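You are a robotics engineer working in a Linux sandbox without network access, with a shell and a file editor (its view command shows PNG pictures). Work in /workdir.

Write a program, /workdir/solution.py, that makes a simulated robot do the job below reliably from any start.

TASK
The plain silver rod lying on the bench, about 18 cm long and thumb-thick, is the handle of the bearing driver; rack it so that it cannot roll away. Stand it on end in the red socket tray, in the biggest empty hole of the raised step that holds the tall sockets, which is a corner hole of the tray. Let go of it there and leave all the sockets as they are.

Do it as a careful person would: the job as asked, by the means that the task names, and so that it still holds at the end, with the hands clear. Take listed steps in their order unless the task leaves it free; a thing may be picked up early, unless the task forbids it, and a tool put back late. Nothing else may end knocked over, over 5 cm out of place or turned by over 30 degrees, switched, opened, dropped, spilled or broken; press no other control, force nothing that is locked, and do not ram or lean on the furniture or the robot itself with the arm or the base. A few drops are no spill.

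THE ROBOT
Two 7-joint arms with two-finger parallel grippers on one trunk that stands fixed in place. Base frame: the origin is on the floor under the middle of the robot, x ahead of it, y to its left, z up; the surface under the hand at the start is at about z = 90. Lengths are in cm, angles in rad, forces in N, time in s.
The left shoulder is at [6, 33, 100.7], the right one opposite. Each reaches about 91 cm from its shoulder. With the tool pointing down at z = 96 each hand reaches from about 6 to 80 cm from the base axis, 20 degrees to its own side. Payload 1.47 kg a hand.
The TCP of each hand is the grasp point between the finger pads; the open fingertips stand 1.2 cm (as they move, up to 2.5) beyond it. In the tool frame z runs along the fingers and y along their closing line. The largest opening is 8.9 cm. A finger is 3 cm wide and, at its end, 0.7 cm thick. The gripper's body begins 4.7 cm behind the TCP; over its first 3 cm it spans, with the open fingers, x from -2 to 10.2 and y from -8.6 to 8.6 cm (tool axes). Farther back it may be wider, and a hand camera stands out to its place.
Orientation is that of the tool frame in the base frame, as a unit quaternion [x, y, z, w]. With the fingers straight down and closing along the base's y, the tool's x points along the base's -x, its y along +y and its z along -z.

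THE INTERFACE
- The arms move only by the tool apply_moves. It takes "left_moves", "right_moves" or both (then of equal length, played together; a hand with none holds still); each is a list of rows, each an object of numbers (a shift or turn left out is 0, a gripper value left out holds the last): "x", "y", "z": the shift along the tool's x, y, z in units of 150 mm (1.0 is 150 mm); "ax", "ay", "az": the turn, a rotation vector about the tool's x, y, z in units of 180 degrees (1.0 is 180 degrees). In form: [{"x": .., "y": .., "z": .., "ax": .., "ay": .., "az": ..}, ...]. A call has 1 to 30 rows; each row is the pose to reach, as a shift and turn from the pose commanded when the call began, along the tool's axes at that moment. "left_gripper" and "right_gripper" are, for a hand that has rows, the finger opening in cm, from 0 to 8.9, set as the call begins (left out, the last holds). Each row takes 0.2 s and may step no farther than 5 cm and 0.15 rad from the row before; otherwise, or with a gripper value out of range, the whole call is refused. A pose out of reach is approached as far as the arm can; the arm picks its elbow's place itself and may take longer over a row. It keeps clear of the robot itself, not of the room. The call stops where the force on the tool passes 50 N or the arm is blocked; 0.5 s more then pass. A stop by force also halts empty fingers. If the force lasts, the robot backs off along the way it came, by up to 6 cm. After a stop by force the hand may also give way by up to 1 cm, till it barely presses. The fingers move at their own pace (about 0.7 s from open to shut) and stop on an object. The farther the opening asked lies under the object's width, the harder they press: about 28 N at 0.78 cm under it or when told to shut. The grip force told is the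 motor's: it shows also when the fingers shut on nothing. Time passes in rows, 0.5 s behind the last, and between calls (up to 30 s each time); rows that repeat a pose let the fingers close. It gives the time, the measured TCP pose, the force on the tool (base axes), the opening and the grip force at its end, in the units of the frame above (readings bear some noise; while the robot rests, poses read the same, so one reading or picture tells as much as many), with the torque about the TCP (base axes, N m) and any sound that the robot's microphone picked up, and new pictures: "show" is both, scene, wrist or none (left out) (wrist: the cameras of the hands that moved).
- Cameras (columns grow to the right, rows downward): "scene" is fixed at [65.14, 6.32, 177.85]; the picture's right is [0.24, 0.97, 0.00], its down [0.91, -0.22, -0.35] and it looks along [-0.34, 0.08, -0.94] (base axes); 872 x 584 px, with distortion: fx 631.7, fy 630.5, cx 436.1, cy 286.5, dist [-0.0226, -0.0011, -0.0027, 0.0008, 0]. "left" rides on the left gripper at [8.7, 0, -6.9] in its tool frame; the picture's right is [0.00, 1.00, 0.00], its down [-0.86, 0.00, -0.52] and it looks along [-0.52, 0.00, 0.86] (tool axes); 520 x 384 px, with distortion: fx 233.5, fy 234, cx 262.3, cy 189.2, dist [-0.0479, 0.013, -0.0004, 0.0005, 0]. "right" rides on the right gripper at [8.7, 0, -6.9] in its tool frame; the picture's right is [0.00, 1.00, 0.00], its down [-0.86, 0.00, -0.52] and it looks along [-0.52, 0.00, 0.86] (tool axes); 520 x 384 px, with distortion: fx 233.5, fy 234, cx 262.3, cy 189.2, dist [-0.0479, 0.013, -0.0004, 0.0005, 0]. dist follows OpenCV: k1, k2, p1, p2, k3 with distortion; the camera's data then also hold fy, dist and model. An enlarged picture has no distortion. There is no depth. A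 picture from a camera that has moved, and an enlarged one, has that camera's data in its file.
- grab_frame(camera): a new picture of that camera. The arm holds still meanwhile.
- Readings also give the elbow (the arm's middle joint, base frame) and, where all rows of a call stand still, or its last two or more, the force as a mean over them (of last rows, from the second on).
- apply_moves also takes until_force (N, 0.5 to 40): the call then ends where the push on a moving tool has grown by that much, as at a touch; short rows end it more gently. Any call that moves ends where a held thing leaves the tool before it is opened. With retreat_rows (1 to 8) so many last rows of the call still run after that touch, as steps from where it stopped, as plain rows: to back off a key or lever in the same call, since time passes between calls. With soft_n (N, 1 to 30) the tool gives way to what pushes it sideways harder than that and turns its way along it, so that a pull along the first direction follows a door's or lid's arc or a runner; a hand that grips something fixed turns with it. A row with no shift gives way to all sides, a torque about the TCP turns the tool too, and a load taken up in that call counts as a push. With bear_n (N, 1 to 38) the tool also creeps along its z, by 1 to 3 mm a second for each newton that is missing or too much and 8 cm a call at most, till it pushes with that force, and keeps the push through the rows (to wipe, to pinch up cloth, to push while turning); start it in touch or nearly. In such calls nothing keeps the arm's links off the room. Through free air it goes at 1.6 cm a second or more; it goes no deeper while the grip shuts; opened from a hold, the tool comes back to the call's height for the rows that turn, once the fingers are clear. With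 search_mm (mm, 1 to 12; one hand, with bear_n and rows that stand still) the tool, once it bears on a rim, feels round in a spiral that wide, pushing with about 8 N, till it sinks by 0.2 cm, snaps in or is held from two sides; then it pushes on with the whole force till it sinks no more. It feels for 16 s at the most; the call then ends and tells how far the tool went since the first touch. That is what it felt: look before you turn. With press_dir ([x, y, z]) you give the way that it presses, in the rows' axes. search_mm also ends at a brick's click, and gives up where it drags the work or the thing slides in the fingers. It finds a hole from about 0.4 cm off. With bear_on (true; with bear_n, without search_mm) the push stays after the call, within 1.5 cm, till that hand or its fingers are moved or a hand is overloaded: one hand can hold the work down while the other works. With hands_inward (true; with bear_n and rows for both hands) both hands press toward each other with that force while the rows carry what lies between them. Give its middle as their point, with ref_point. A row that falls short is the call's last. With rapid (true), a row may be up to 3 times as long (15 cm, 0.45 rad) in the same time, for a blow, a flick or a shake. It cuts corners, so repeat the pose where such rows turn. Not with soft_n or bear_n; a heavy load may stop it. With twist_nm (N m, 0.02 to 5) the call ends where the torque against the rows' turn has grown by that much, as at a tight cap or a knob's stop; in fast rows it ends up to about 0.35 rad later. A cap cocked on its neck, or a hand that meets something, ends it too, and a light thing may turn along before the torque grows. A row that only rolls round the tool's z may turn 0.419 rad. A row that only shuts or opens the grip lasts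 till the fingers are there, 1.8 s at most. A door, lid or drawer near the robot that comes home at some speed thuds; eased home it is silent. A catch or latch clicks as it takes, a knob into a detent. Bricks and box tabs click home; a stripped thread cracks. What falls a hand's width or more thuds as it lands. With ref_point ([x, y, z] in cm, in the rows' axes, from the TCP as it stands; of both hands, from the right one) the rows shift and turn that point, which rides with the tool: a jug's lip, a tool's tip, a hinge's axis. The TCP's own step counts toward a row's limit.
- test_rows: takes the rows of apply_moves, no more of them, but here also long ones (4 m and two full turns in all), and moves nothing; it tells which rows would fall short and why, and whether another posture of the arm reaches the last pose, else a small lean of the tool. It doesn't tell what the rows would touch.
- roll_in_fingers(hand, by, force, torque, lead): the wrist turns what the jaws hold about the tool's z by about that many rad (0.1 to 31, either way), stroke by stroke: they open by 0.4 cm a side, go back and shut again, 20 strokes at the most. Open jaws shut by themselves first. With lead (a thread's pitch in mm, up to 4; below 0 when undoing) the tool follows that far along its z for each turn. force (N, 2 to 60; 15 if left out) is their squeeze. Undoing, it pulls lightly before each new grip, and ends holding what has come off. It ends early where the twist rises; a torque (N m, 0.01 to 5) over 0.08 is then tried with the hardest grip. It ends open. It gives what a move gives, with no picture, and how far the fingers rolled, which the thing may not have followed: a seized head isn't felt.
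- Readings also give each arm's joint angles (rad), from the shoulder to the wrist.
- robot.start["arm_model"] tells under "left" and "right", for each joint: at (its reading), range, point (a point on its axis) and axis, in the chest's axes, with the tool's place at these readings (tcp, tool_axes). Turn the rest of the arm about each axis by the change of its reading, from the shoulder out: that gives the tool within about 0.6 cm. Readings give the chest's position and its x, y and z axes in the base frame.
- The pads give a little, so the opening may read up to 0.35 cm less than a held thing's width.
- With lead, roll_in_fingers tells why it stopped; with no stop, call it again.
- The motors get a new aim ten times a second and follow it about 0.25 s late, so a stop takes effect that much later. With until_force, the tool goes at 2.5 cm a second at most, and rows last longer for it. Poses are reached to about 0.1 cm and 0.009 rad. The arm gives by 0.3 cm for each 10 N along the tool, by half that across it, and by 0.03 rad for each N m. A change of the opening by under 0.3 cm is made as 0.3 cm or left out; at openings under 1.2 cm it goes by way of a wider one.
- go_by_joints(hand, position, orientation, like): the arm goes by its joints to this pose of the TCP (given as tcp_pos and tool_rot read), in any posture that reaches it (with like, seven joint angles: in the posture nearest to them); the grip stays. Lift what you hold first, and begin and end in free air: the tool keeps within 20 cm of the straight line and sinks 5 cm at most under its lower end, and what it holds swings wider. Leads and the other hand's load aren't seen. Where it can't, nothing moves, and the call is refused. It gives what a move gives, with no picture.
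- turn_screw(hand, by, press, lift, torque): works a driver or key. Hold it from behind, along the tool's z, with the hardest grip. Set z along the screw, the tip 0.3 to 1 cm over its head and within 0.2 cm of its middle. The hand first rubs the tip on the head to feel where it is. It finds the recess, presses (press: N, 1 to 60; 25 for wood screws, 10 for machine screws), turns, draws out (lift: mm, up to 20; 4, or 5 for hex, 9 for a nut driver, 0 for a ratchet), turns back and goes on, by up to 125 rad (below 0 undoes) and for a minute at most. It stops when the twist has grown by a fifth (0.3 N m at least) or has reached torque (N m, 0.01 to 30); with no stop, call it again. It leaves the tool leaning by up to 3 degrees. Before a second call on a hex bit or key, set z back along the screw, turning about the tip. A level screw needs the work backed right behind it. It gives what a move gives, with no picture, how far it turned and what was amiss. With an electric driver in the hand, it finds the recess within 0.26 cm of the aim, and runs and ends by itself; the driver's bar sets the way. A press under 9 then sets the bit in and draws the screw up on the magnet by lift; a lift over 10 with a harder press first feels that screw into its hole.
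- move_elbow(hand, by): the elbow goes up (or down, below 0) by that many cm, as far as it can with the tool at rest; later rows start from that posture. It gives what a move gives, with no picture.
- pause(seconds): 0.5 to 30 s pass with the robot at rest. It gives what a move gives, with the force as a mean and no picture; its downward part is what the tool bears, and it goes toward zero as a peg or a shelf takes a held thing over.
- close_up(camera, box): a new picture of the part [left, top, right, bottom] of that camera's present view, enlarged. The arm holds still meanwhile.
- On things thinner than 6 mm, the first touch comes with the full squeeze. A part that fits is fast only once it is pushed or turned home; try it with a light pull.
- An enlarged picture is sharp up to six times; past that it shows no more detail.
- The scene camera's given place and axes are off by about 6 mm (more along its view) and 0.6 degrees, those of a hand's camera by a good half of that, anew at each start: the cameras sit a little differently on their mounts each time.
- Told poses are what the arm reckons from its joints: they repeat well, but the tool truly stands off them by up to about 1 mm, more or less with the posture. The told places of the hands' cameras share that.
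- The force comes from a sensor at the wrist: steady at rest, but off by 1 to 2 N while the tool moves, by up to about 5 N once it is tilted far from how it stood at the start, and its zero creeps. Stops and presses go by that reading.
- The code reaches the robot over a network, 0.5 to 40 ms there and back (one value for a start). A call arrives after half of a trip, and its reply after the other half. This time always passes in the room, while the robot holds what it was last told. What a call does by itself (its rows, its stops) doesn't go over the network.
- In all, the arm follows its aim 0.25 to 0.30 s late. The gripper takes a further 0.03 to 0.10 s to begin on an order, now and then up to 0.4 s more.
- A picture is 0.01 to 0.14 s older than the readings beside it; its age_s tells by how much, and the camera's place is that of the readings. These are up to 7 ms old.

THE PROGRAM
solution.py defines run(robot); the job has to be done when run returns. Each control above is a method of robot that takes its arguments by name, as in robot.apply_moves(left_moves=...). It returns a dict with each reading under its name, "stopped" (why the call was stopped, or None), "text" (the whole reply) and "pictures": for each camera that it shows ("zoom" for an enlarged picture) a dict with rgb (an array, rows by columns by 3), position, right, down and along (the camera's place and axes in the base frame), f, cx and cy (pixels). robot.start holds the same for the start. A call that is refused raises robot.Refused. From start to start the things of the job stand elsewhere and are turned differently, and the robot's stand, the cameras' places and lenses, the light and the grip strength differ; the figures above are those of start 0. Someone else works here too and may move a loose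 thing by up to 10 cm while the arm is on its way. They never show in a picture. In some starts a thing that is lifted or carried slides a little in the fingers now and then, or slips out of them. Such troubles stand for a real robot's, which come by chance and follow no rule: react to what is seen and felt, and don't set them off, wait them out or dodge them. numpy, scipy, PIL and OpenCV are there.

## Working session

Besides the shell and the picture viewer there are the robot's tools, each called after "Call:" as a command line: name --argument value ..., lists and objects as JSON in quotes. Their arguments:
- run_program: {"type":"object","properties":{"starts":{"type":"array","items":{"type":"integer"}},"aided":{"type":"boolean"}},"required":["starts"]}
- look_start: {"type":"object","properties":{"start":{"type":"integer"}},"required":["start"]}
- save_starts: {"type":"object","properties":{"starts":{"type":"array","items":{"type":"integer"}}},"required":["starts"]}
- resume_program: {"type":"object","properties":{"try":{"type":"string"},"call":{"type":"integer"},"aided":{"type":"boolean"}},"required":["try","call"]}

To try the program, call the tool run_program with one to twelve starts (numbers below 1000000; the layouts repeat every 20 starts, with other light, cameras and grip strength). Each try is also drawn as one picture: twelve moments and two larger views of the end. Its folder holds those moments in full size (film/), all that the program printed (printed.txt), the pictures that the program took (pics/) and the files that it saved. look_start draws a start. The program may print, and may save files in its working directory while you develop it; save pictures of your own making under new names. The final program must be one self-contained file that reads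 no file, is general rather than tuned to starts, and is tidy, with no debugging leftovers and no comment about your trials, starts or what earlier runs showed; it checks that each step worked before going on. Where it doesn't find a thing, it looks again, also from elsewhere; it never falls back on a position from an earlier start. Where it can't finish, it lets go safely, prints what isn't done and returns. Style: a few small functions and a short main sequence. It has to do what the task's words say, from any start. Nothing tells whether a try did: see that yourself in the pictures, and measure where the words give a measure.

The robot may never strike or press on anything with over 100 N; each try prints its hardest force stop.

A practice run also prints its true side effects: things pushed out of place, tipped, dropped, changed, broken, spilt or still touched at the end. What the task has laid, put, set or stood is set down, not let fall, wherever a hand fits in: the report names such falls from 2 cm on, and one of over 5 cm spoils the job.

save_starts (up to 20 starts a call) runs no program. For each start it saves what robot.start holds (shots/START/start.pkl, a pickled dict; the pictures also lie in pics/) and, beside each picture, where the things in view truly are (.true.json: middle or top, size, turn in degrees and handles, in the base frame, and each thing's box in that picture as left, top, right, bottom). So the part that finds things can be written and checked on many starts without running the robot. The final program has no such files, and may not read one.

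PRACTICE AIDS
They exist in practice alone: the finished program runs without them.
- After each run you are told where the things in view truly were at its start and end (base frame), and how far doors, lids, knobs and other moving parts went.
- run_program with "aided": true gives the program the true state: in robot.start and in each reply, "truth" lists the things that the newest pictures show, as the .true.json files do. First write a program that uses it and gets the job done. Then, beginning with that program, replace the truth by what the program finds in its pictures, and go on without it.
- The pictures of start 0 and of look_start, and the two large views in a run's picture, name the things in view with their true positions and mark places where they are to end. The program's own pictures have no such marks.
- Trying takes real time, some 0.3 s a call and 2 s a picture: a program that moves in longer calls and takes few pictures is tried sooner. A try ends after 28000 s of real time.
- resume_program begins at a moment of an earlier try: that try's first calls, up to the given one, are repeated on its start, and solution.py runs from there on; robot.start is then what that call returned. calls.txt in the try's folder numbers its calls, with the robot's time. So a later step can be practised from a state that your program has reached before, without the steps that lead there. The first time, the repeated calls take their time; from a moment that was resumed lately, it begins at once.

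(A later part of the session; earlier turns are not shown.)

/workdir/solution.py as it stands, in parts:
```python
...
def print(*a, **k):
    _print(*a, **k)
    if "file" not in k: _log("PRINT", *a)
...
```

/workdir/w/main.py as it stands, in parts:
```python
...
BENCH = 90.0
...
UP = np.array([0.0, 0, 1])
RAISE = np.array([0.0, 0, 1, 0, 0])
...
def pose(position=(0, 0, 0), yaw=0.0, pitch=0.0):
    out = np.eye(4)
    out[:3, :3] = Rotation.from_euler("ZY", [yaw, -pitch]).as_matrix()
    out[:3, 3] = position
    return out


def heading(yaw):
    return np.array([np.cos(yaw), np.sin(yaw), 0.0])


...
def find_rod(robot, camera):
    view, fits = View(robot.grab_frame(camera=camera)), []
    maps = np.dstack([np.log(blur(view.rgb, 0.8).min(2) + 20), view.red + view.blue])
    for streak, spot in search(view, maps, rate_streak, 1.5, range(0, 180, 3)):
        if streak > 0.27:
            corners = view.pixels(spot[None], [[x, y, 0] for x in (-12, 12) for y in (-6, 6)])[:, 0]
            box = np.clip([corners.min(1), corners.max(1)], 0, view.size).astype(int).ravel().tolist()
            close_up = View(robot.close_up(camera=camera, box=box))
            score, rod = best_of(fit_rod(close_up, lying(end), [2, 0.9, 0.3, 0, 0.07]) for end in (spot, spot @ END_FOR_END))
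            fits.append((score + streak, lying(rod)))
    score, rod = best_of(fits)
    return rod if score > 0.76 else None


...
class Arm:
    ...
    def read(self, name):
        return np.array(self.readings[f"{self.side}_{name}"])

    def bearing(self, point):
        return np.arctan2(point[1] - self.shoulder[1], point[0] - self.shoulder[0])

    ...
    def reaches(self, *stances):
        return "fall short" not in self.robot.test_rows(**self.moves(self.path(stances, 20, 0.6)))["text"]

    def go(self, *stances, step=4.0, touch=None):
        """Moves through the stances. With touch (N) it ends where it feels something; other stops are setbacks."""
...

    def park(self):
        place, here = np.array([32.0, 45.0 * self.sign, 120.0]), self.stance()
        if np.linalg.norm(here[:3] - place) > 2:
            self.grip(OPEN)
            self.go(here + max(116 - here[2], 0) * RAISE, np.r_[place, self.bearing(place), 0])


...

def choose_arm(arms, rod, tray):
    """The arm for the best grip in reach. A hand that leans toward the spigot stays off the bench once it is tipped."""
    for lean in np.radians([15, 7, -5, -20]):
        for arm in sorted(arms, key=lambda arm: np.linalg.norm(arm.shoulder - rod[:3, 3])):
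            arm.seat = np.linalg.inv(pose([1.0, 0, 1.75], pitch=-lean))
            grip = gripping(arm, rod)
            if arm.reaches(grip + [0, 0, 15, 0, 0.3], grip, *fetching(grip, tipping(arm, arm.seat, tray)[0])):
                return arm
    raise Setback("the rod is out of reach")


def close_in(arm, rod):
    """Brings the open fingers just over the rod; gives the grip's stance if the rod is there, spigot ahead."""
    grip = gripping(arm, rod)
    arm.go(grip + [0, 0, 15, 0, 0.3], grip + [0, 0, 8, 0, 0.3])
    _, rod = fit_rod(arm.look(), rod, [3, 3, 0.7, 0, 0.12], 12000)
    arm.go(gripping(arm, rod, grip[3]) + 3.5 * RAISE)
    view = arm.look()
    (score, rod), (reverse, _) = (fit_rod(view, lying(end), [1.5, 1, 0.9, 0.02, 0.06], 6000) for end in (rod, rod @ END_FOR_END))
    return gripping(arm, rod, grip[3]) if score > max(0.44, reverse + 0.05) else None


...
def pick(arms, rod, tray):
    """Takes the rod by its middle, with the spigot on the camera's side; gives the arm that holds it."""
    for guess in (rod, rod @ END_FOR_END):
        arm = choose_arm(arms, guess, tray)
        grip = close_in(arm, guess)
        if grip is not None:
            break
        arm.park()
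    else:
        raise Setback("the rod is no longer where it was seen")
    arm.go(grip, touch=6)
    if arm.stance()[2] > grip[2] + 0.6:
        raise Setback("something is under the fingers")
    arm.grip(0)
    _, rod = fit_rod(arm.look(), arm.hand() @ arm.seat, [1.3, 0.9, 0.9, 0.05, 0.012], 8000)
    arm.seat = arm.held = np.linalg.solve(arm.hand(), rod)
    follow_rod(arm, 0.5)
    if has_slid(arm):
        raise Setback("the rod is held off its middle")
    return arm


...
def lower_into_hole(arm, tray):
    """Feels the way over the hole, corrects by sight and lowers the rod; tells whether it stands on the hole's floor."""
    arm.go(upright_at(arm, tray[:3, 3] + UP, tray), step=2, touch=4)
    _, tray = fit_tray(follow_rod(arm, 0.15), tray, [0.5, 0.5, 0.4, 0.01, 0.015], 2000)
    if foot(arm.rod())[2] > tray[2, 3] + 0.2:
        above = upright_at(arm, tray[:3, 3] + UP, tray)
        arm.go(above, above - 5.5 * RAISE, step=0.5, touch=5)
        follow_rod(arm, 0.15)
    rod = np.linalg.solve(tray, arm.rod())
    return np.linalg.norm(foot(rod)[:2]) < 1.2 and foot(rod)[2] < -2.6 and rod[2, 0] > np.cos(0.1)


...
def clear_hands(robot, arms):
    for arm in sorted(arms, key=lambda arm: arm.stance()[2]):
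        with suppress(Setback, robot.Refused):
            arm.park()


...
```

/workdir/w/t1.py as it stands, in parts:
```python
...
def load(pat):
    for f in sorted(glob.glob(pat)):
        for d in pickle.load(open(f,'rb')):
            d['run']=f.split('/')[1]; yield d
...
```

Call:
run_program --starts '[5,19,4]' --aided true

```text
start 5: the program ran to its end; ended at 63 s after 34 calls; force stops 0; side effects: none; picture: runs/010_start5/film.png
truly, at the start (base frame, cm): driver handle middle [45.1, -4.5, 91.2], turned -87.0 degrees; red tray back row 1 hole top [67.7, 12.3, 90.4], turned -105.0 degrees; short socket middle [64.3, 14.4, 91.7], turned -111.0 degrees; short socket middle [64.9, 16.4, 91.7], turned -131.0 degrees; short socket middle [65.4, 18.4, 91.7], turned -107.0 degrees; short socket middle [66.0, 20.5, 91.7], turned -139.0 degrees; short socket middle [66.8, 22.6, 91.8], turned -35.0 degrees; short socket middle [67.5, 25.0, 91.8], turned -109.0 degrees; short socket middle [68.3, 27.6, 91.8], turned -105.0 degrees; short socket middle [69.1, 30.4, 91.8], turned -103.0 degrees; deep socket middle [71.9, 25.8, 93.5], turned -85.0 degrees; socket tray middle [70.4, 28.2, 91.9], turned -105.0 degrees; deep socket middle [72.8, 28.5, 93.5], turned -113.0 degrees
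truly, at the end (base frame, cm): driver handle middle [67.8, 12.4, 99.6], turned -17.0 degrees; red tray back row 1 hole top [67.7, 12.3, 90.4], turned -105.0 degrees; tester hex middle [50.3, -48.8, 95.0], turned to 0.0 degrees (shut 0.0, open 60.0); red peak pointer middle [54.8, -46.7, 94.6], turned to 0.0 degrees (shut 0.0, open 62.0)
truly, parts that move: tester hex turns from 0 (shut) to 60 (open) degrees: 0 at the start, 0 to 0 on the way, 0 at the end; red peak pointer turns from 0 (shut) to 62 (open) degrees: 0 at the start, 0 to 0 on the way, 0 at the end
Done: the rod stands in the corner hole of the red tray.

start 19: the program ran to its end; ended at 105 s after 71 calls; force stops 0; side effects: none; picture: runs/010_start19/film.png
truly, at the start (base frame, cm): driver handle middle [50.8, 3.4, 91.2], turned 6.0 degrees; red tray back row 1 hole top [72.7, 7.3, 90.4], turned -105.0 degrees; short socket middle [69.3, 9.4, 91.7], turned -111.0 degrees; short socket middle [69.9, 11.4, 91.7], turned -131.0 degrees; short socket middle [70.4, 13.4, 91.7], turned -107.0 degrees; short socket middle [71.0, 15.5, 91.7], turned -139.0 degrees; short socket middle [71.8, 17.6, 91.8], turned -35.0 degrees; short socket middle [72.5, 20.0, 91.8], turned -109.0 degrees; short socket middle [73.3, 22.6, 91.8], turned -105.0 degrees
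truly, at the end (base frame, cm): driver handle middle [72.8, 7.3, 99.6], turned -17.0 degrees; red tray back row 1 hole top [72.7, 7.3, 90.4], turned -105.0 degrees; tester hex middle [55.2, -53.9, 95.0], turned to 0.0 degrees (shut 0.0, open 60.0); red peak pointer middle [59.8, -51.7, 94.6], turned to 0.0 degrees (shut 0.0, open 62.0)
truly, parts that move: tester hex turns from 0 (shut) to 60 (open) degrees: 0 at the start, 0 to 0 on the way, 0 at the end; red peak pointer turns from 0 (shut) to 62 (open) degrees: 0 at the start, 0 to 0 on the way, 0 at the end
Setback: stopped in row 6 (left hand): the held thing left the tool; the commanded pose is now the measured one.
Setback: the hand fell short of its aim.
Done: the rod stands in the corner hole of the red tray.

start 4: the program ran to its end; ended at 65 s after 36 calls; force stops 0; side effects: none; picture: runs/010_start4/film.png
truly, at the start (base frame, cm): driver handle middle [61.6, -38.0, 91.2], turned 124.0 degrees; red tray back row 1 hole top [72.7, 2.3, 90.4], turned -105.0 degrees; tester hex middle [55.2, -58.9, 95.0], turned to 0.0 degrees (shut 0.0, open 60.0); vice screw bar middle [34.0, -96.0, 94.6], turned to 0.0 degrees (shut 0.0, open 200.0); vice jaw middle [41.0, -96.0, 97.0], slid to 0.0 (shut 0.0, open 8.0); red peak pointer middle [59.8, -56.7, 94.6], turned to 0.0 degrees (shut 0.0, open 62.0); short socket middle [69.3, 4.4, 91.7], turned -111.0 degrees; short socket middle [69.9, 6.4, 91.7], turned -131.0 degrees; short socket middle [70.4, 8.4, 91.7], turned -107.0 degrees; short socket middle [71.0, 10.5, 91.7], turned -139.0 degrees; short socket middle [71.8, 12.6, 91.8], turned -35.0 degrees
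truly, at the end (base frame, cm): driver handle middle [72.7, 2.3, 99.6], turned 0.0 degrees; red tray back row 1 hole top [72.7, 2.3, 90.4], turned -105.0 degrees; tester hex middle [55.2, -58.9, 95.0], turned to 0.0 degrees (shut 0.0, open 60.0); red peak pointer middle [59.8, -56.7, 94.6], turned to 0.0 degrees (shut 0.0, open 62.0)
truly, parts that move: tester hex turns from 0 (shut) to 60 (open) degrees: 0 at the start, 0 to 0 on the way, 0 at the end; vice screw bar turns from 0 (shut) to 200 (open) degrees: 0 at the start, 0 to 0 on the way, 0 at the end; vice jaw slides from 0 (shut) to 80 (open) mm: 0 at the start, 0 to 0 on the way, 0 at the end; red peak pointer turns from 0 (shut) to 62 (open) degrees: 0 at the start, 0 to 0 on the way, 0 at the end; parts scale tare button slides from 0 (shut) to 2 (open) mm: -0 at the start, -0 to -0 on the way, -0 at the end
Done: the rod stands in the corner hole of the red tray.
```

```bash
cd /workdir && cut -c1-210 runs/010_start19/log.txt
```

```text
   1.0 #1 left 1 {'left_gripper': 5.5} [34.7, 18.13, 113.14] F [0.0, -0.2, 0.1] w 5.49 0.0  [50.8, 3.4, 91.2] 
   6.4 #2 left 24 {} [32.47, 39.46, 119.21] F [0.1, 0.1, 0.1] w 5.49 0.0  [50.8, 3.4, 91.2] 
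   8.3 #3 left 6 {} [32.07, 44.99, 119.96] F [0.3, -0.1, -0.3] w 5.49 0.1  [50.8, 3.4, 91.2] 
   9.4 #4 right 1 {'right_gripper': 5.5} [37.89, -10.08, 121.84] F [0.1, 0.0, 0.1] w 5.49 0.1  [50.8, 3.4, 91.2] 
  14.8 #5 right 24 {} [33.18, -37.73, 120.39] F [0.0, 0.0, 0.2] w 5.49 0.1  [50.8, 3.4, 91.2] 
  16.7 #6 right 6 {} [32.01, -45.01, 120.05] F [0.2, 0.2, 0.1] w 5.49 0.1  [50.8, 3.4, 91.2] 
  16.7 #7 grab_frame {'camera': 'scene'} ([50.8, 3.4, 91.2], 6.0, 0)
  16.7        search [(1140.57, [73.0, 7.0]), (1133.52, [78.0, 39.0]), (1074.86, [75.0, 26.0])]
  16.7        fit_tray 0.54 [73.07  7.13 95.74] yaw 75.0 rise 0.2 moved [0.59 0.2  1.94]
  16.7        fit_tray 0.33 [77.94 39.09 93.16] yaw -103.1 rise 0.6 moved [-0.48 -0.3  -0.64]
  16.7        fit_tray 0.17 [75.11 27.68 95.64] yaw -104.7 rise -0.6 moved [-1.32 -0.28  1.84]
  16.7 #8 grab_frame {'camera': 'scene'} ([50.8, 3.4, 91.2], 6.0, 0)
  16.7        search [(0.5, [51.0, 3.0]), (0.24, [43.0, 2.0]), (0.18, [-3.0, -9.0])]
  16.7 #9 close_up {'camera': 'scene', 'box': [388, 239, 535, 424]} ([50.8, 3.4, 91.2], 6.0, 0)
  16.7        fit_rod 0.51 [51.27  2.92 91.49] yaw 7.5 rise 0.0 moved [ 0.6  -0.21  0.3 ]
  16.7        fit_rod 0.39 [49.47  2.63 91.33] yaw -174.6 rise 0.0 moved [1.22 0.31 0.14]
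  16.7 #10 test left every row is in reach
  23.5 #11 left 15 {} [52.36, 3.18, 100.76] F [0.2, 0.0, -0.4] w 5.49 0.0  [50.8, 3.4, 91.2] 
  23.5 #12 grab_frame {'camera': 'left'} ([50.8, 3.4, 91.2], 6.0, 0)
  23.5        fit_rod 0.64 [50.99  3.16 91.67] yaw 6.0 rise 0.0 moved [-0.25  0.28  0.48]
  24.9 #13 left 3 {} [52.0, 3.26, 96.49] F [-0.2, -0.3, -0.1] w 5.49 0.0  [50.8, 3.4, 91.2] 
  24.9 #14 grab_frame {'camera': 'left'} ([50.8, 3.4, 91.2], 6.0, 0)
  24.9        fit_rod 0.71 [51.01  3.14 91.45] yaw 6.2 rise -0.8 moved [ 0.01 -0.03  0.26]
  24.9        fit_rod 0.45 [50.95  3.23 90.3 ] yaw -173.8 rise 0.1 moved [ 0.03 -0.07 -0.89]
  27.1 #15 left 1 {'until_force': 6} [51.97, 3.31, 92.89] F [0.4, 0.2, 0.0] w 5.49 0.1  [50.8, 3.4, 91.2] 
  28.5 #16 left 1 {'left_gripper': 0} [51.97, 3.3, 92.9] F [0.3, -0.3, -0.1] w 2.39 28.4  [50.8, 3.2, 91.2] 
  28.5 #17 grab_frame {'camera': 'left'} ([50.8, 3.2, 91.2], 6.0, 3)
  28.5        fit_rod 0.60 [51.09  2.94 91.59] yaw 6.3 rise -0.2 moved [ 0.09 -0.26  0.44]
  29.7 #19 grab_frame {'camera': 'left'} ([50.8, 3.2, 91.2], 6.0, 3)
  29.7        fit_rod 0.60 [51.09  2.94 91.58] yaw 6.3 rise -0.2 moved [ 0.01 -0.01 -0.  ]
  29.7        follow 0.37 0.59 0.40 0.34 0.41 0.41 held [-0.53 -0.28 -1.5 ] 14.8 foot [41.95  1.92 91.61] rise -0.2
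  32.4 #20 left 9 {} [55.55, -2.27, 97.69] F [0.4, 0.3, -2.1] w 2.39 27.8  [54.9, -2.0, 95.7] 
  34.0 #21 left 12 {} [58.1, -0.37, 102.84] F [0.6, 0.0, 0.1] w 0.0 22.5 stopped in row 6 (left hand): the held thing left the tool; the comman [59.2, -2.0, 91.2] 
  36.1 PRINT Setback: stopped in row 6 (left hand): the held thing left the tool; the commanded pose is now the measured one.
  37.3 #24 left 1 {'left_gripper': 5.5} [58.1, -0.37, 102.85] F [0.3, 0.3, 0.0] w 5.49 0.1  [59.2, -2.0, 91.2] 
  41.6 #25 left 18 {} [31.97, 45.08, 119.99] F [0.4, 0.0, -0.1] w 5.49 0.0  [59.2, -2.0, 91.2] 
  41.6 #26 grab_frame {'camera': 'scene'} ([59.2, -2.0, 91.2], -20.0, 8)
  41.6        search [(1141.95, [73.0, 7.0]), (1134.48, [78.0, 39.0]), (1075.67, [75.0, 26.0])]
  41.6        fit_tray 0.54 [73.06  7.14 95.56] yaw 74.9 rise -0.0 moved [0.6  0.2  1.76]
  41.6        fit_tray 0.34 [77.89 39.08 93.33] yaw -103.1 rise 0.3 moved [-0.46 -0.34 -0.47]
  41.6        fit_tray 0.17 [75.23 27.74 95.01] yaw -105.3 rise -0.6 moved [-1.41 -0.18  1.21]
  41.6 #27 grab_frame {'camera': 'scene'} ([59.2, -2.0, 91.2], -20.0, 8)
  41.6        search [(0.48, [60.0, -2.0]), (0.27, [52.0, 1.0]), (0.18, [-4.0, -4.0])]
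  41.6 #28 close_up {'camera': 'scene', 'box': [307, 280, 493, 449]} ([59.2, -2.0, 91.2], -20.0, 8)
  41.6        fit_rod 0.37 [59.6  -2.09 91.49] yaw 162.5 rise 0.0 moved [-0.15  0.1   0.3 ]
  41.6        fit_rod 0.44 [59.79 -2.12 91.49] yaw -20.5 rise 0.0 moved [ 0.33 -0.07  0.3 ]
  41.6 #29 test right every row is in reach
  47.8 #30 right 16 {} [60.75, -2.5, 100.93] F [0.3, 0.0, 0.7] w 5.49 0.1  [59.2, -2.0, 91.2] 
  47.8 #31 grab_frame {'camera': 'right'} ([59.2, -2.0, 91.2], -20.0, 8)
  47.8        fit_rod 0.53 [58.88 -2.06 90.65] yaw -19.8 rise 0.0 moved [-0.88 -0.26 -0.54]
  49.5 #32 right 3 {} [59.78, -2.42, 96.4] F [0.8, -0.3, -0.1] w 5.49 0.1  [59.1, -12.9, 91.2] 
  49.5 #33 grab_frame {'camera': 'right'} ([59.1, -12.9, 91.2], -72.0, 139)
  49.5        fit_rod 0.05 [59.61 -3.37 92.08] yaw -23.2 rise -0.6 moved [ 1.13 -0.99  0.89]
  49.5        fit_rod 0.08 [58.77 -3.09 91.03] yaw 156.8 rise -1.1 moved [-0.25  1.   -0.16]
  50.4 #34 right 1 {'right_gripper': 5.5} [59.78, -2.42, 96.43] F [0.4, -0.2, 0.3] w 5.49 0.2  [59.1, -12.9, 91.2] 
  51.6 #35 right 18 {} [59.73, -2.44, 103.17] F [0.6, -0.2, 0.3] w 5.49 0.0  [59.1, -12.9, 91.2] 
  51.6 PRINT Setback: the hand fell short of its aim.
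  52.4 #36 right 1 {'right_gripper': 5.5} [59.71, -2.47, 103.16] F [0.5, -0.3, 0.6] w 5.49 0.0  [59.1, -12.9, 91.2] 
  53.1 #37 right 17 {} [59.64, -2.53, 103.32] F [0.5, -0.1, 0.0] w 5.49 0.0  [59.1, -12.9, 91.2] 
  53.1 #38 grab_frame {'camera': 'scene'} ([59.1, -12.9, 91.2], -72.0, 141)
  53.1        search [(1125.56, [78.0, 39.0]), (1125.09, [73.0, 7.0]), (1055.97, [75.0, 26.0])]
  53.1        fit_tray 0.34 [77.77 39.04 93.73] yaw -102.9 rise 0.2 moved [-0.39 -0.15 -0.07]
  53.1        fit_tray 0.55 [73.05  7.13 95.8 ] yaw 74.9 rise 0.1 moved [ 0.59 -0.09  2.  ]
  53.1        fit_tray 0.17 [75.18 27.74 95.39] yaw -105.3 rise -0.1 moved [-1.4   0.07  1.59]
  53.1 #39 grab_frame {'camera': 'scene'} ([59.1, -12.9, 91.2], -72.0, 141)
  53.1        search [(0.19, [-4.0, -4.0]), (0.17, [12.0, 34.0]), (0.16, [57.0, -52.0])]
  58.5 #40 left 8 {} [44.95, 17.95, 121.9] F [0.1, -0.1, 0.3] w 5.49 0.0  [59.1, -12.9, 91.2] 
  58.5 #41 grab_frame {'camera': 'left'} ([59.1, -12.9, 91.2], -72.0, 141)
  58.5        search [(0.42, [59.0, -13.0]), (0.35, [24.0, 12.0]), (0.35, [24.0, 21.0])]
  58.5 #42 close_up {'camera': 'left', 'box': [361, 111, 511, 212]} ([59.1, -12.9, 91.2], -72.0, 141)
  58.5        fit_rod 0.43 [ 59.44 -14.24  91.49] yaw 110.2 rise 0.0 moved [-1.32 -0.32  0.3 ]
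  58.5        fit_rod 0.57 [ 59.15 -13.71  91.48] yaw -71.6 rise 0.0 moved [0.72 0.21 0.29]
  58.5 #43 close_up {'camera': 'left', 'box': [225, 327, 380, 384]} ([59.1, -12.9, 91.2], -72.0, 141)
  58.5        fit_rod 0.34 [23.61 12.7  91.41] yaw 89.7 rise 0.0 moved [0.8  0.89 0.22]
  58.5        fit_rod 0.35 [23.6  12.39 91.37] yaw -89.7 rise 0.0 moved [-0.49 -0.9   0.18]
  58.5 #44 close_up {'camera': 'left', 'box': [166, 327, 320, 384]} ([59.1, -12.9, 91.2], -72.0, 141)
  58.5        fit_rod 0.32 [23.62 21.51 91.49] yaw 89.9 rise 0.0 moved [0.31 0.88 0.3 ]
  58.5        fit_rod 0.37 [23.6  21.69 91.42] yaw -89.6 rise 0.0 moved [-0.49 -0.9   0.23]
  60.5 #45 left 1 {'left_gripper': 5.5} [44.95, 17.99, 121.88] F [0.2, 0.3, 0.2] w 5.49 0.0  [59.1, -12.9, 91.2] 
  62.9 #46 left 9 {} [31.99, 45.02, 119.98] F [0.5, 0.5, -0.3] w 5.49 0.1  [59.1, -12.9, 91.2] 
  62.9 #47 test right every row is in reach
  65.6 #48 right 10 {} [59.46, -14.66, 101.04] F [0.1, 0.2, 0.7] w 5.49 0.3  [59.1, -12.9, 91.2] 
  65.6 #49 grab_frame {'camera': 'right'} ([59.1, -12.9, 91.2], -72.0, 141)
  65.6        fit_rod 0.58 [ 58.92 -12.6   90.68] yaw -71.8 rise 0.0 moved [-1.12  0.13 -0.51]
  67.1 #50 right 3 {} [59.28, -13.53, 96.43] F [0.4, 0.3, -0.3] w 5.49 0.1  [59.1, -12.9, 91.2] 
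  67.1 #51 grab_frame {'camera': 'right'} ([59.1, -12.9, 91.2], -72.0, 141)
  67.1        fit_rod 0.64 [ 58.81 -12.48  90.82] yaw -71.9 rise -0.4 moved [-0.15 -0.06 -0.37]
  67.1        fit_rod 0.51 [ 58.45 -11.18  91.36] yaw 109.0 rise -1.1 moved [1.5  0.   0.17]
  69.3 #52 right 1 {'until_force': 6} [59.11, -13.44, 92.91] F [0.4, 0.2, -0.3] w 5.49 0.0  [59.1, -12.9, 91.2] 
  70.4 #53 right 1 {'right_gripper': 0} [59.12, -13.44, 92.91] F [0.0, 0.3, -0.1] w 2.33 28.0  [58.9, -13.0, 91.2] 
  70.4 #54 grab_frame {'camera': 'right'} ([58.9, -13.0, 91.2], -72.0, 135)
  70.4        fit_rod 0.56 [ 58.65 -12.58  90.94] yaw -72.2 rise 0.5 moved [ 0.04 -0.18 -0.23]
  71.6 #56 grab_frame {'camera': 'right'} ([59.0, -13.0, 91.2], -72.0, 135)
  71.6        fit_rod 0.56 [ 58.65 -12.54  90.89] yaw -72.2 rise 0.1 moved [-0.06  0.01 -0.04]
  71.6        follow 0.37 0.56 0.36 0.36 0.40 0.41 held [-0.46 -0.17 -2.22] 15.3 foot [55.83 -3.78 90.88] rise 0.1
  76.7 #57 right 21 {} [55.21, -2.9, 98.35] F [0.0, 0.2, -1.8] w 2.33 27.9  [55.2, -2.9, 96.6] 
  79.7 #58 right 12 {} [67.61, -7.17, 105.08] F [0.9, 2.7, -4.5] w 2.33 28.3  [69.1, -6.2, 104.7] 
  80.7 #60 grab_frame {'camera': 'right'} ([69.1, -6.2, 104.6], -5.0, 90)
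  80.7        fit_rod 0.57 [ 69.6   -6.17 104.11] yaw -95.5 rise 89.7 moved [ 0.14  0.   -0.19]
  80.7        follow 0.41 0.57 0.45 0.44 0.39 0.41 held [-0.28 -0.17 -2.36] 15.6 foot [69.61 -6.12 94.91] rise 89.7
  80.7        fit_tray 0.72 [73.23  7.3  93.44] yaw 74.7 rise 1.1 moved [ 0.21 -0.13 -0.36]
  80.7        fit_tray 0.72 [73.22  7.27 93.46] yaw 74.7 rise 1.1 moved [ 0.17 -0.12 -0.34]
  88.2 #61 right 7 {'until_force': 4} [71.29, 6.33, 104.51] F [0.9, 2.3, -4.3] w 2.33 28.1  [72.7, 7.2, 103.9] 
  89.2 #63 grab_frame {'camera': 'right'} ([72.7, 7.2, 104.0], -13.0, 90)
  89.2        fit_rod 0.62 [ 73.24   7.25 103.54] yaw -67.5 rise 89.6 moved [-0.11 -0.03  0.04]
  89.2        follow 0.36 0.62 0.44 0.44 0.48 0.52 held [-0.4  -0.2  -2.35] 15.5 foot [73.22  7.31 94.34] rise 89.6
  89.2        fit_tray 0.53 [73.32  7.4  93.32] yaw 74.7 rise 1.3 moved [ 0.15 -0.06 -0.15]
  92.8 #64 right 13 {'until_force': 5} [71.4, 6.37, 100.14] F [0.9, 2.3, -2.2] w 2.33 27.8 stopped in row 13 (right hand): the force on the tool changed by as mu [72.8, 7.3, 99.6] 
  93.8 #66 grab_frame {'camera': 'right'} ([72.8, 7.3, 99.6], -40.0, 90)
  93.8        fit_rod 0.62 [73.37  7.33 99.14] yaw -119.4 rise 89.3 moved [-0.   -0.01 -0.02]
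  93.8        follow 0.36 0.62 0.44 0.40 0.41 0.42 held [-0.4  -0.2  -2.37] 15.8 foot [73.43  7.43 89.94] rise 89.3
  95.4 #67 right 1 {'right_gripper': 5.5} [71.4, 6.37, 100.15] F [0.7, 2.5, -2.3] w 5.49 0.1  [72.8, 7.3, 99.6] 
  96.9 #68 right 5 {} [63.69, 1.68, 104.07] F [1.1, 2.8, -2.5] w 5.49 0.1  [72.8, 7.3, 99.6] 
  96.9 #69 grab_frame {'camera': 'right'} ([72.8, 7.3, 99.6], -17.0, 90)
  96.9        fit_rod 0.54 [73.94  7.7  99.19] yaw -142.7 rise 85.2 moved [ 0.05  0.02 -0.68]
  96.9 PRINT Done: the rod stands in the corner hole of the red tray.
  97.8 #70 right 1 {'right_gripper': 5.5} [63.7, 1.68, 104.09] F [1.0, 2.4, -2.4] w 5.49 0.1  [72.8, 7.3, 99.6] 
 105.4 #71 right 18 {} [32.02, -45.0, 119.77] F [0.0, 0.1, 0.2] w 5.49 0.0  [72.8, 7.3, 99.6] 
```

View /workdir/runs/010_start19/film.png

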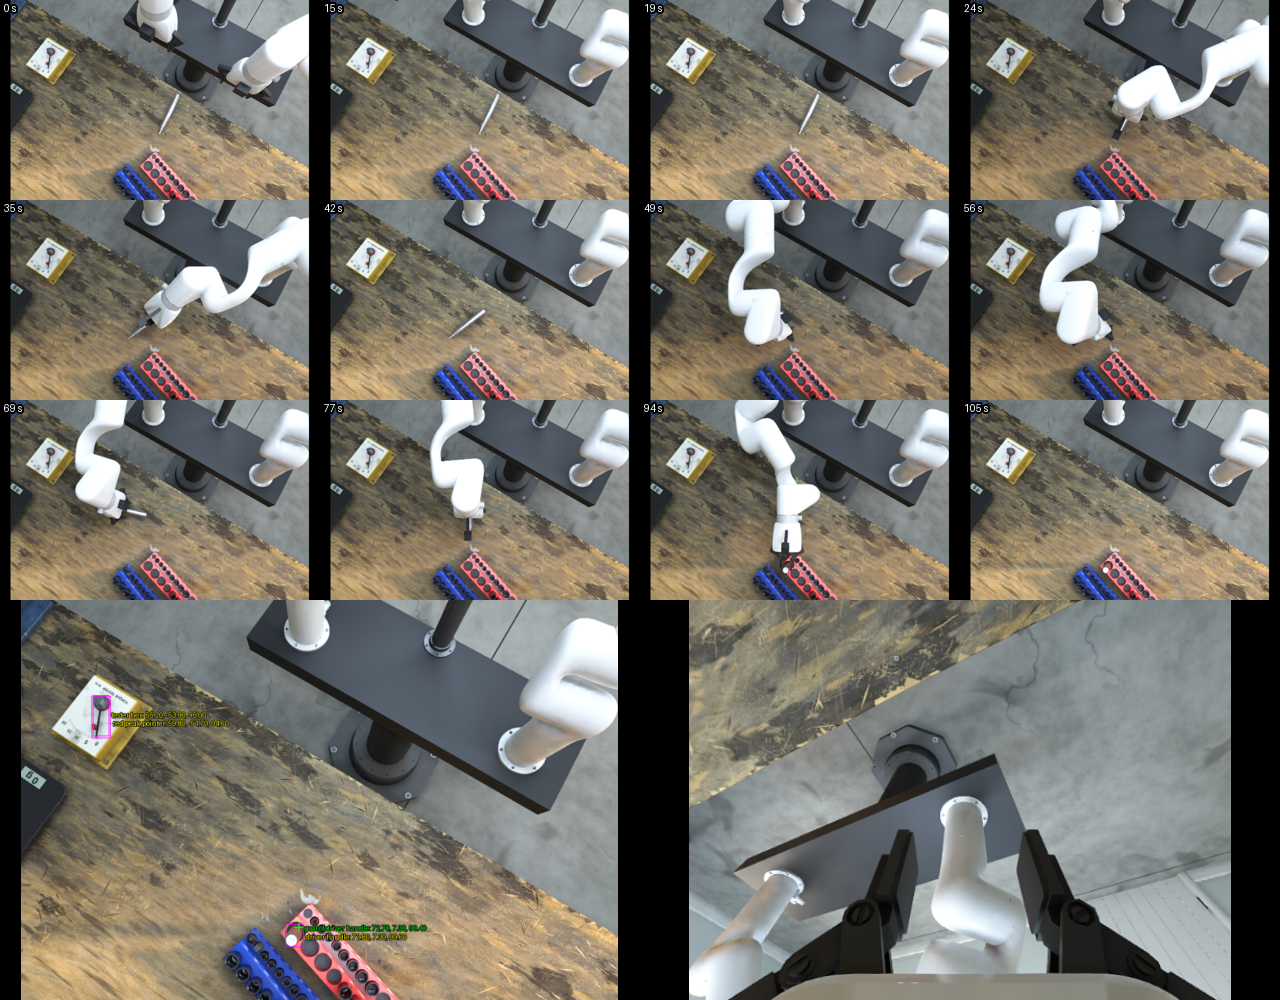

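```bash
cd /workdir && python - <<'E'
s=open('w/main.py').read()
s=s.replace('''            self.go(here + max(116 - here[2], 0) * RAISE, np.r_[place, self.bearing(place), 0])
''','''            self.go(self.drawn_back(here, np.clip(BENCH + 22 - here[2], 0, 12)), np.r_[place, self.bearing(place), 0])
''')
s=s.replace('''    def park(self):''','''    def drawn_back(self, stance, height):
        """The stance raised by height, and drawn toward the shoulder so that it stays in reach."""
        return stance + np.r_[height * (UP - 0.5 * heading(self.bearing(stance))), 0, 0]

    def park(self):''')
s=s.replace('''            if arm.reaches(grip + [0, 0, 15, 0, 0.3], grip, *fetching''','''            if arm.reaches(*overlooking(arm, grip), grip + 3.5 * RAISE, grip, *fetching''')
s=s.replace('''    arm.go(grip + [0, 0, 15, 0, 0.3], grip + [0, 0, 8, 0, 0.3])
''','''    arm.go(*overlooking(arm, grip))
''')
s=s.replace('''def choose_arm(''','''def overlooking(arm, grip):
    """Stances that bring the hand down to where its camera has the whole rod in view."""
    over = grip + [0, 0, 8, 0, 0.3]
    return arm.drawn_back(over, 8), over


def choose_arm(''')
s=s.replace("[2, 0.9, 0.3, 0, 0.07]) for end","[2, 1, 2, 0, 0.07], 8000) for end").replace("streak > 0.27","streak > 0.3").replace("score > 0.76","score > 0.79")
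s=s.replace("arm.go(grip, touch=6)","arm.go(grip, step=0.5, touch=6)").replace("tray), step=2, touch=4)","tray), step=0.95, touch=4)")
open('w/main.py','w').write(s)
E
cat w/main.py > solution.py; cat >> solution.py <<'E'

def run(robot):
    readings = dict(robot.start)
    arms = [Arm(robot, side, readings) for side in ("left", "right")]
    clear_hands(robot, arms)
    tray = pose([72.7, 7.3, 93.8], np.radians(75))
    for p in ([71.5,-38],[68,-30],[65,-12],[62,0],[60,8],[55,20],[45,-40],[33,-25],[33,0],[33,15],[45,10]):
        out=[]
        for yaw in range(-180,180,30):
            try:
                a=choose_arm(arms,pose([*p,91.2],np.radians(yaw)),tray)
                out.append("%s%-3d"%(a.side[0],round(np.degrees(np.arcsin(a.seat[2,0])))))
            except Setback: out.append("--- ")
        print(p,*out)
E
```

```text
(no output)
```

Call:
run_program --starts '[19]' --aided true

```text
start 19: the program ran to its end; ended at 23 s after 160 calls; force stops 0; side effects: none; picture: runs/011_start19/film.png
truly, at the start (base frame, cm): driver handle middle [50.8, 3.4, 91.2], turned 6.0 degrees; red tray back row 1 hole top [72.7, 7.3, 90.4], turned -105.0 degrees; short socket middle [69.3, 9.4, 91.7], turned -111.0 degrees; short socket middle [69.9, 11.4, 91.7], turned -131.0 degrees; short socket middle [70.4, 13.4, 91.7], turned -107.0 degrees; short socket middle [71.0, 15.5, 91.7], turned -139.0 degrees; short socket middle [71.8, 17.6, 91.8], turned -35.0 degrees; short socket middle [72.5, 20.0, 91.8], turned -109.0 degrees; short socket middle [73.3, 22.6, 91.8], turned -105.0 degrees
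truly, at the end (base frame, cm): driver handle middle [50.8, 3.4, 91.2], turned 6.0 degrees; red tray back row 1 hole top [72.7, 7.3, 90.4], turned -105.0 degrees; tester hex middle [55.2, -53.9, 95.0], turned to 0.0 degrees (shut 0.0, open 60.0); red peak pointer middle [59.8, -51.7, 94.6], turned to 0.0 degrees (shut 0.0, open 62.0)
truly, parts that move: tester hex turns from 0 (shut) to 60 (open) degrees: 0 at the start, 0 to 0 on the way, 0 at the end; red peak pointer turns from 0 (shut) to 62 (open) degrees: 0 at the start, 0 to 0 on the way, 0 at the end
[71.5, -38] r15  r15  r15  r15  r7   r-5  r-5  r7   r15  r15  r15  r15 
[68, -30] r15  r15  r15  r15  r15  r15  r7   r15  r15  r15  r15  r15 
[65, -12] r15  r15  r15  r15  r15  r15  r7   r7   r15  r15  r15  r15 
[62, 0] l15  l15  l15  l15  r15  r15  l7   l15  l15  l15  l15  l15 
[60, 8] l15  l15  l15  l15  l15  l15  l15  l15  l15  l15  l15  l15 
[55, 20] l15  l15  l15  l15  l15  l15  l15  l15  l15  l15  l15  l15 
[45, -40] r15  r15  r15  r15  r15  r15  r15  r15  r15  r15  r15  r15 
[33, -25] r15  r15  r15  r15  r15  r15  r15  r15  r15  r15  r15  r15 
[33, 0] l15  l15  l15  l15  l15  l15  l15  l15  l15  l15  l15  l15 
[33, 15] l15  l15  l15  l15  l15  l15  l15  l15  l15  l15  l15  l15 
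[45, 10] l15  l15  l15  l15  l15  l15  l15  l15  l15  l15  l15  l15
```

```bash
cd /workdir && cat w/main.py w/devtail.py > solution.py; cat > w/summ.py <<'E'
import sys,glob,pickle,re,numpy as np
for f in sorted(sum([glob.glob(f'runs/{p}/data.pkl') for p in sys.argv[1:]],[])):
    D=pickle.load(open(f,'rb')); out=[]
    for d in D:
        w=d['where']; F=d['fits']; S=[x[4] for x in F]; fmt=lambda L:'/'.join('%02d'%round(100*s) for s in L)
        if w[0]=='find_tray': out.append('\n   T%s '%d['cam'][0]+fmt(sorted(S)[::-1][:2]))
        elif d['call']=='close_up': out.append('R%s '%d['cam'][0]+fmt(sorted(S)[::-1]))
        elif w[1]=='close_in': out.append(('c'+d['cam'][0]+' ')*(len(S)==1)+fmt(S))
        elif w[1]=='follow_rod':
            s=w[2][:3]+' '+fmt([S[0],max(S[1:7])])
            if 'held' in d:
                sl=np.linalg.solve(d['seat'],d['held']); 
                if abs(sl[0,3])>.6 or abs(sl[2,0])>.04: s+='[%.1f %.0fd]'%(sl[0,3],np.degrees(np.arcsin(sl[2,0])))
            if S[7:]: s+=' t'+fmt(S[7:])
            out.append(s)
        elif w[1]=='release': out.append('END '+fmt(S))
    L=open(f.replace('data.pkl','log.txt')).read()
    print(f.split('/')[1],'regrips',L.count(': 3.6}'),' | '.join(out))
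E
```

```text
(no output)
```

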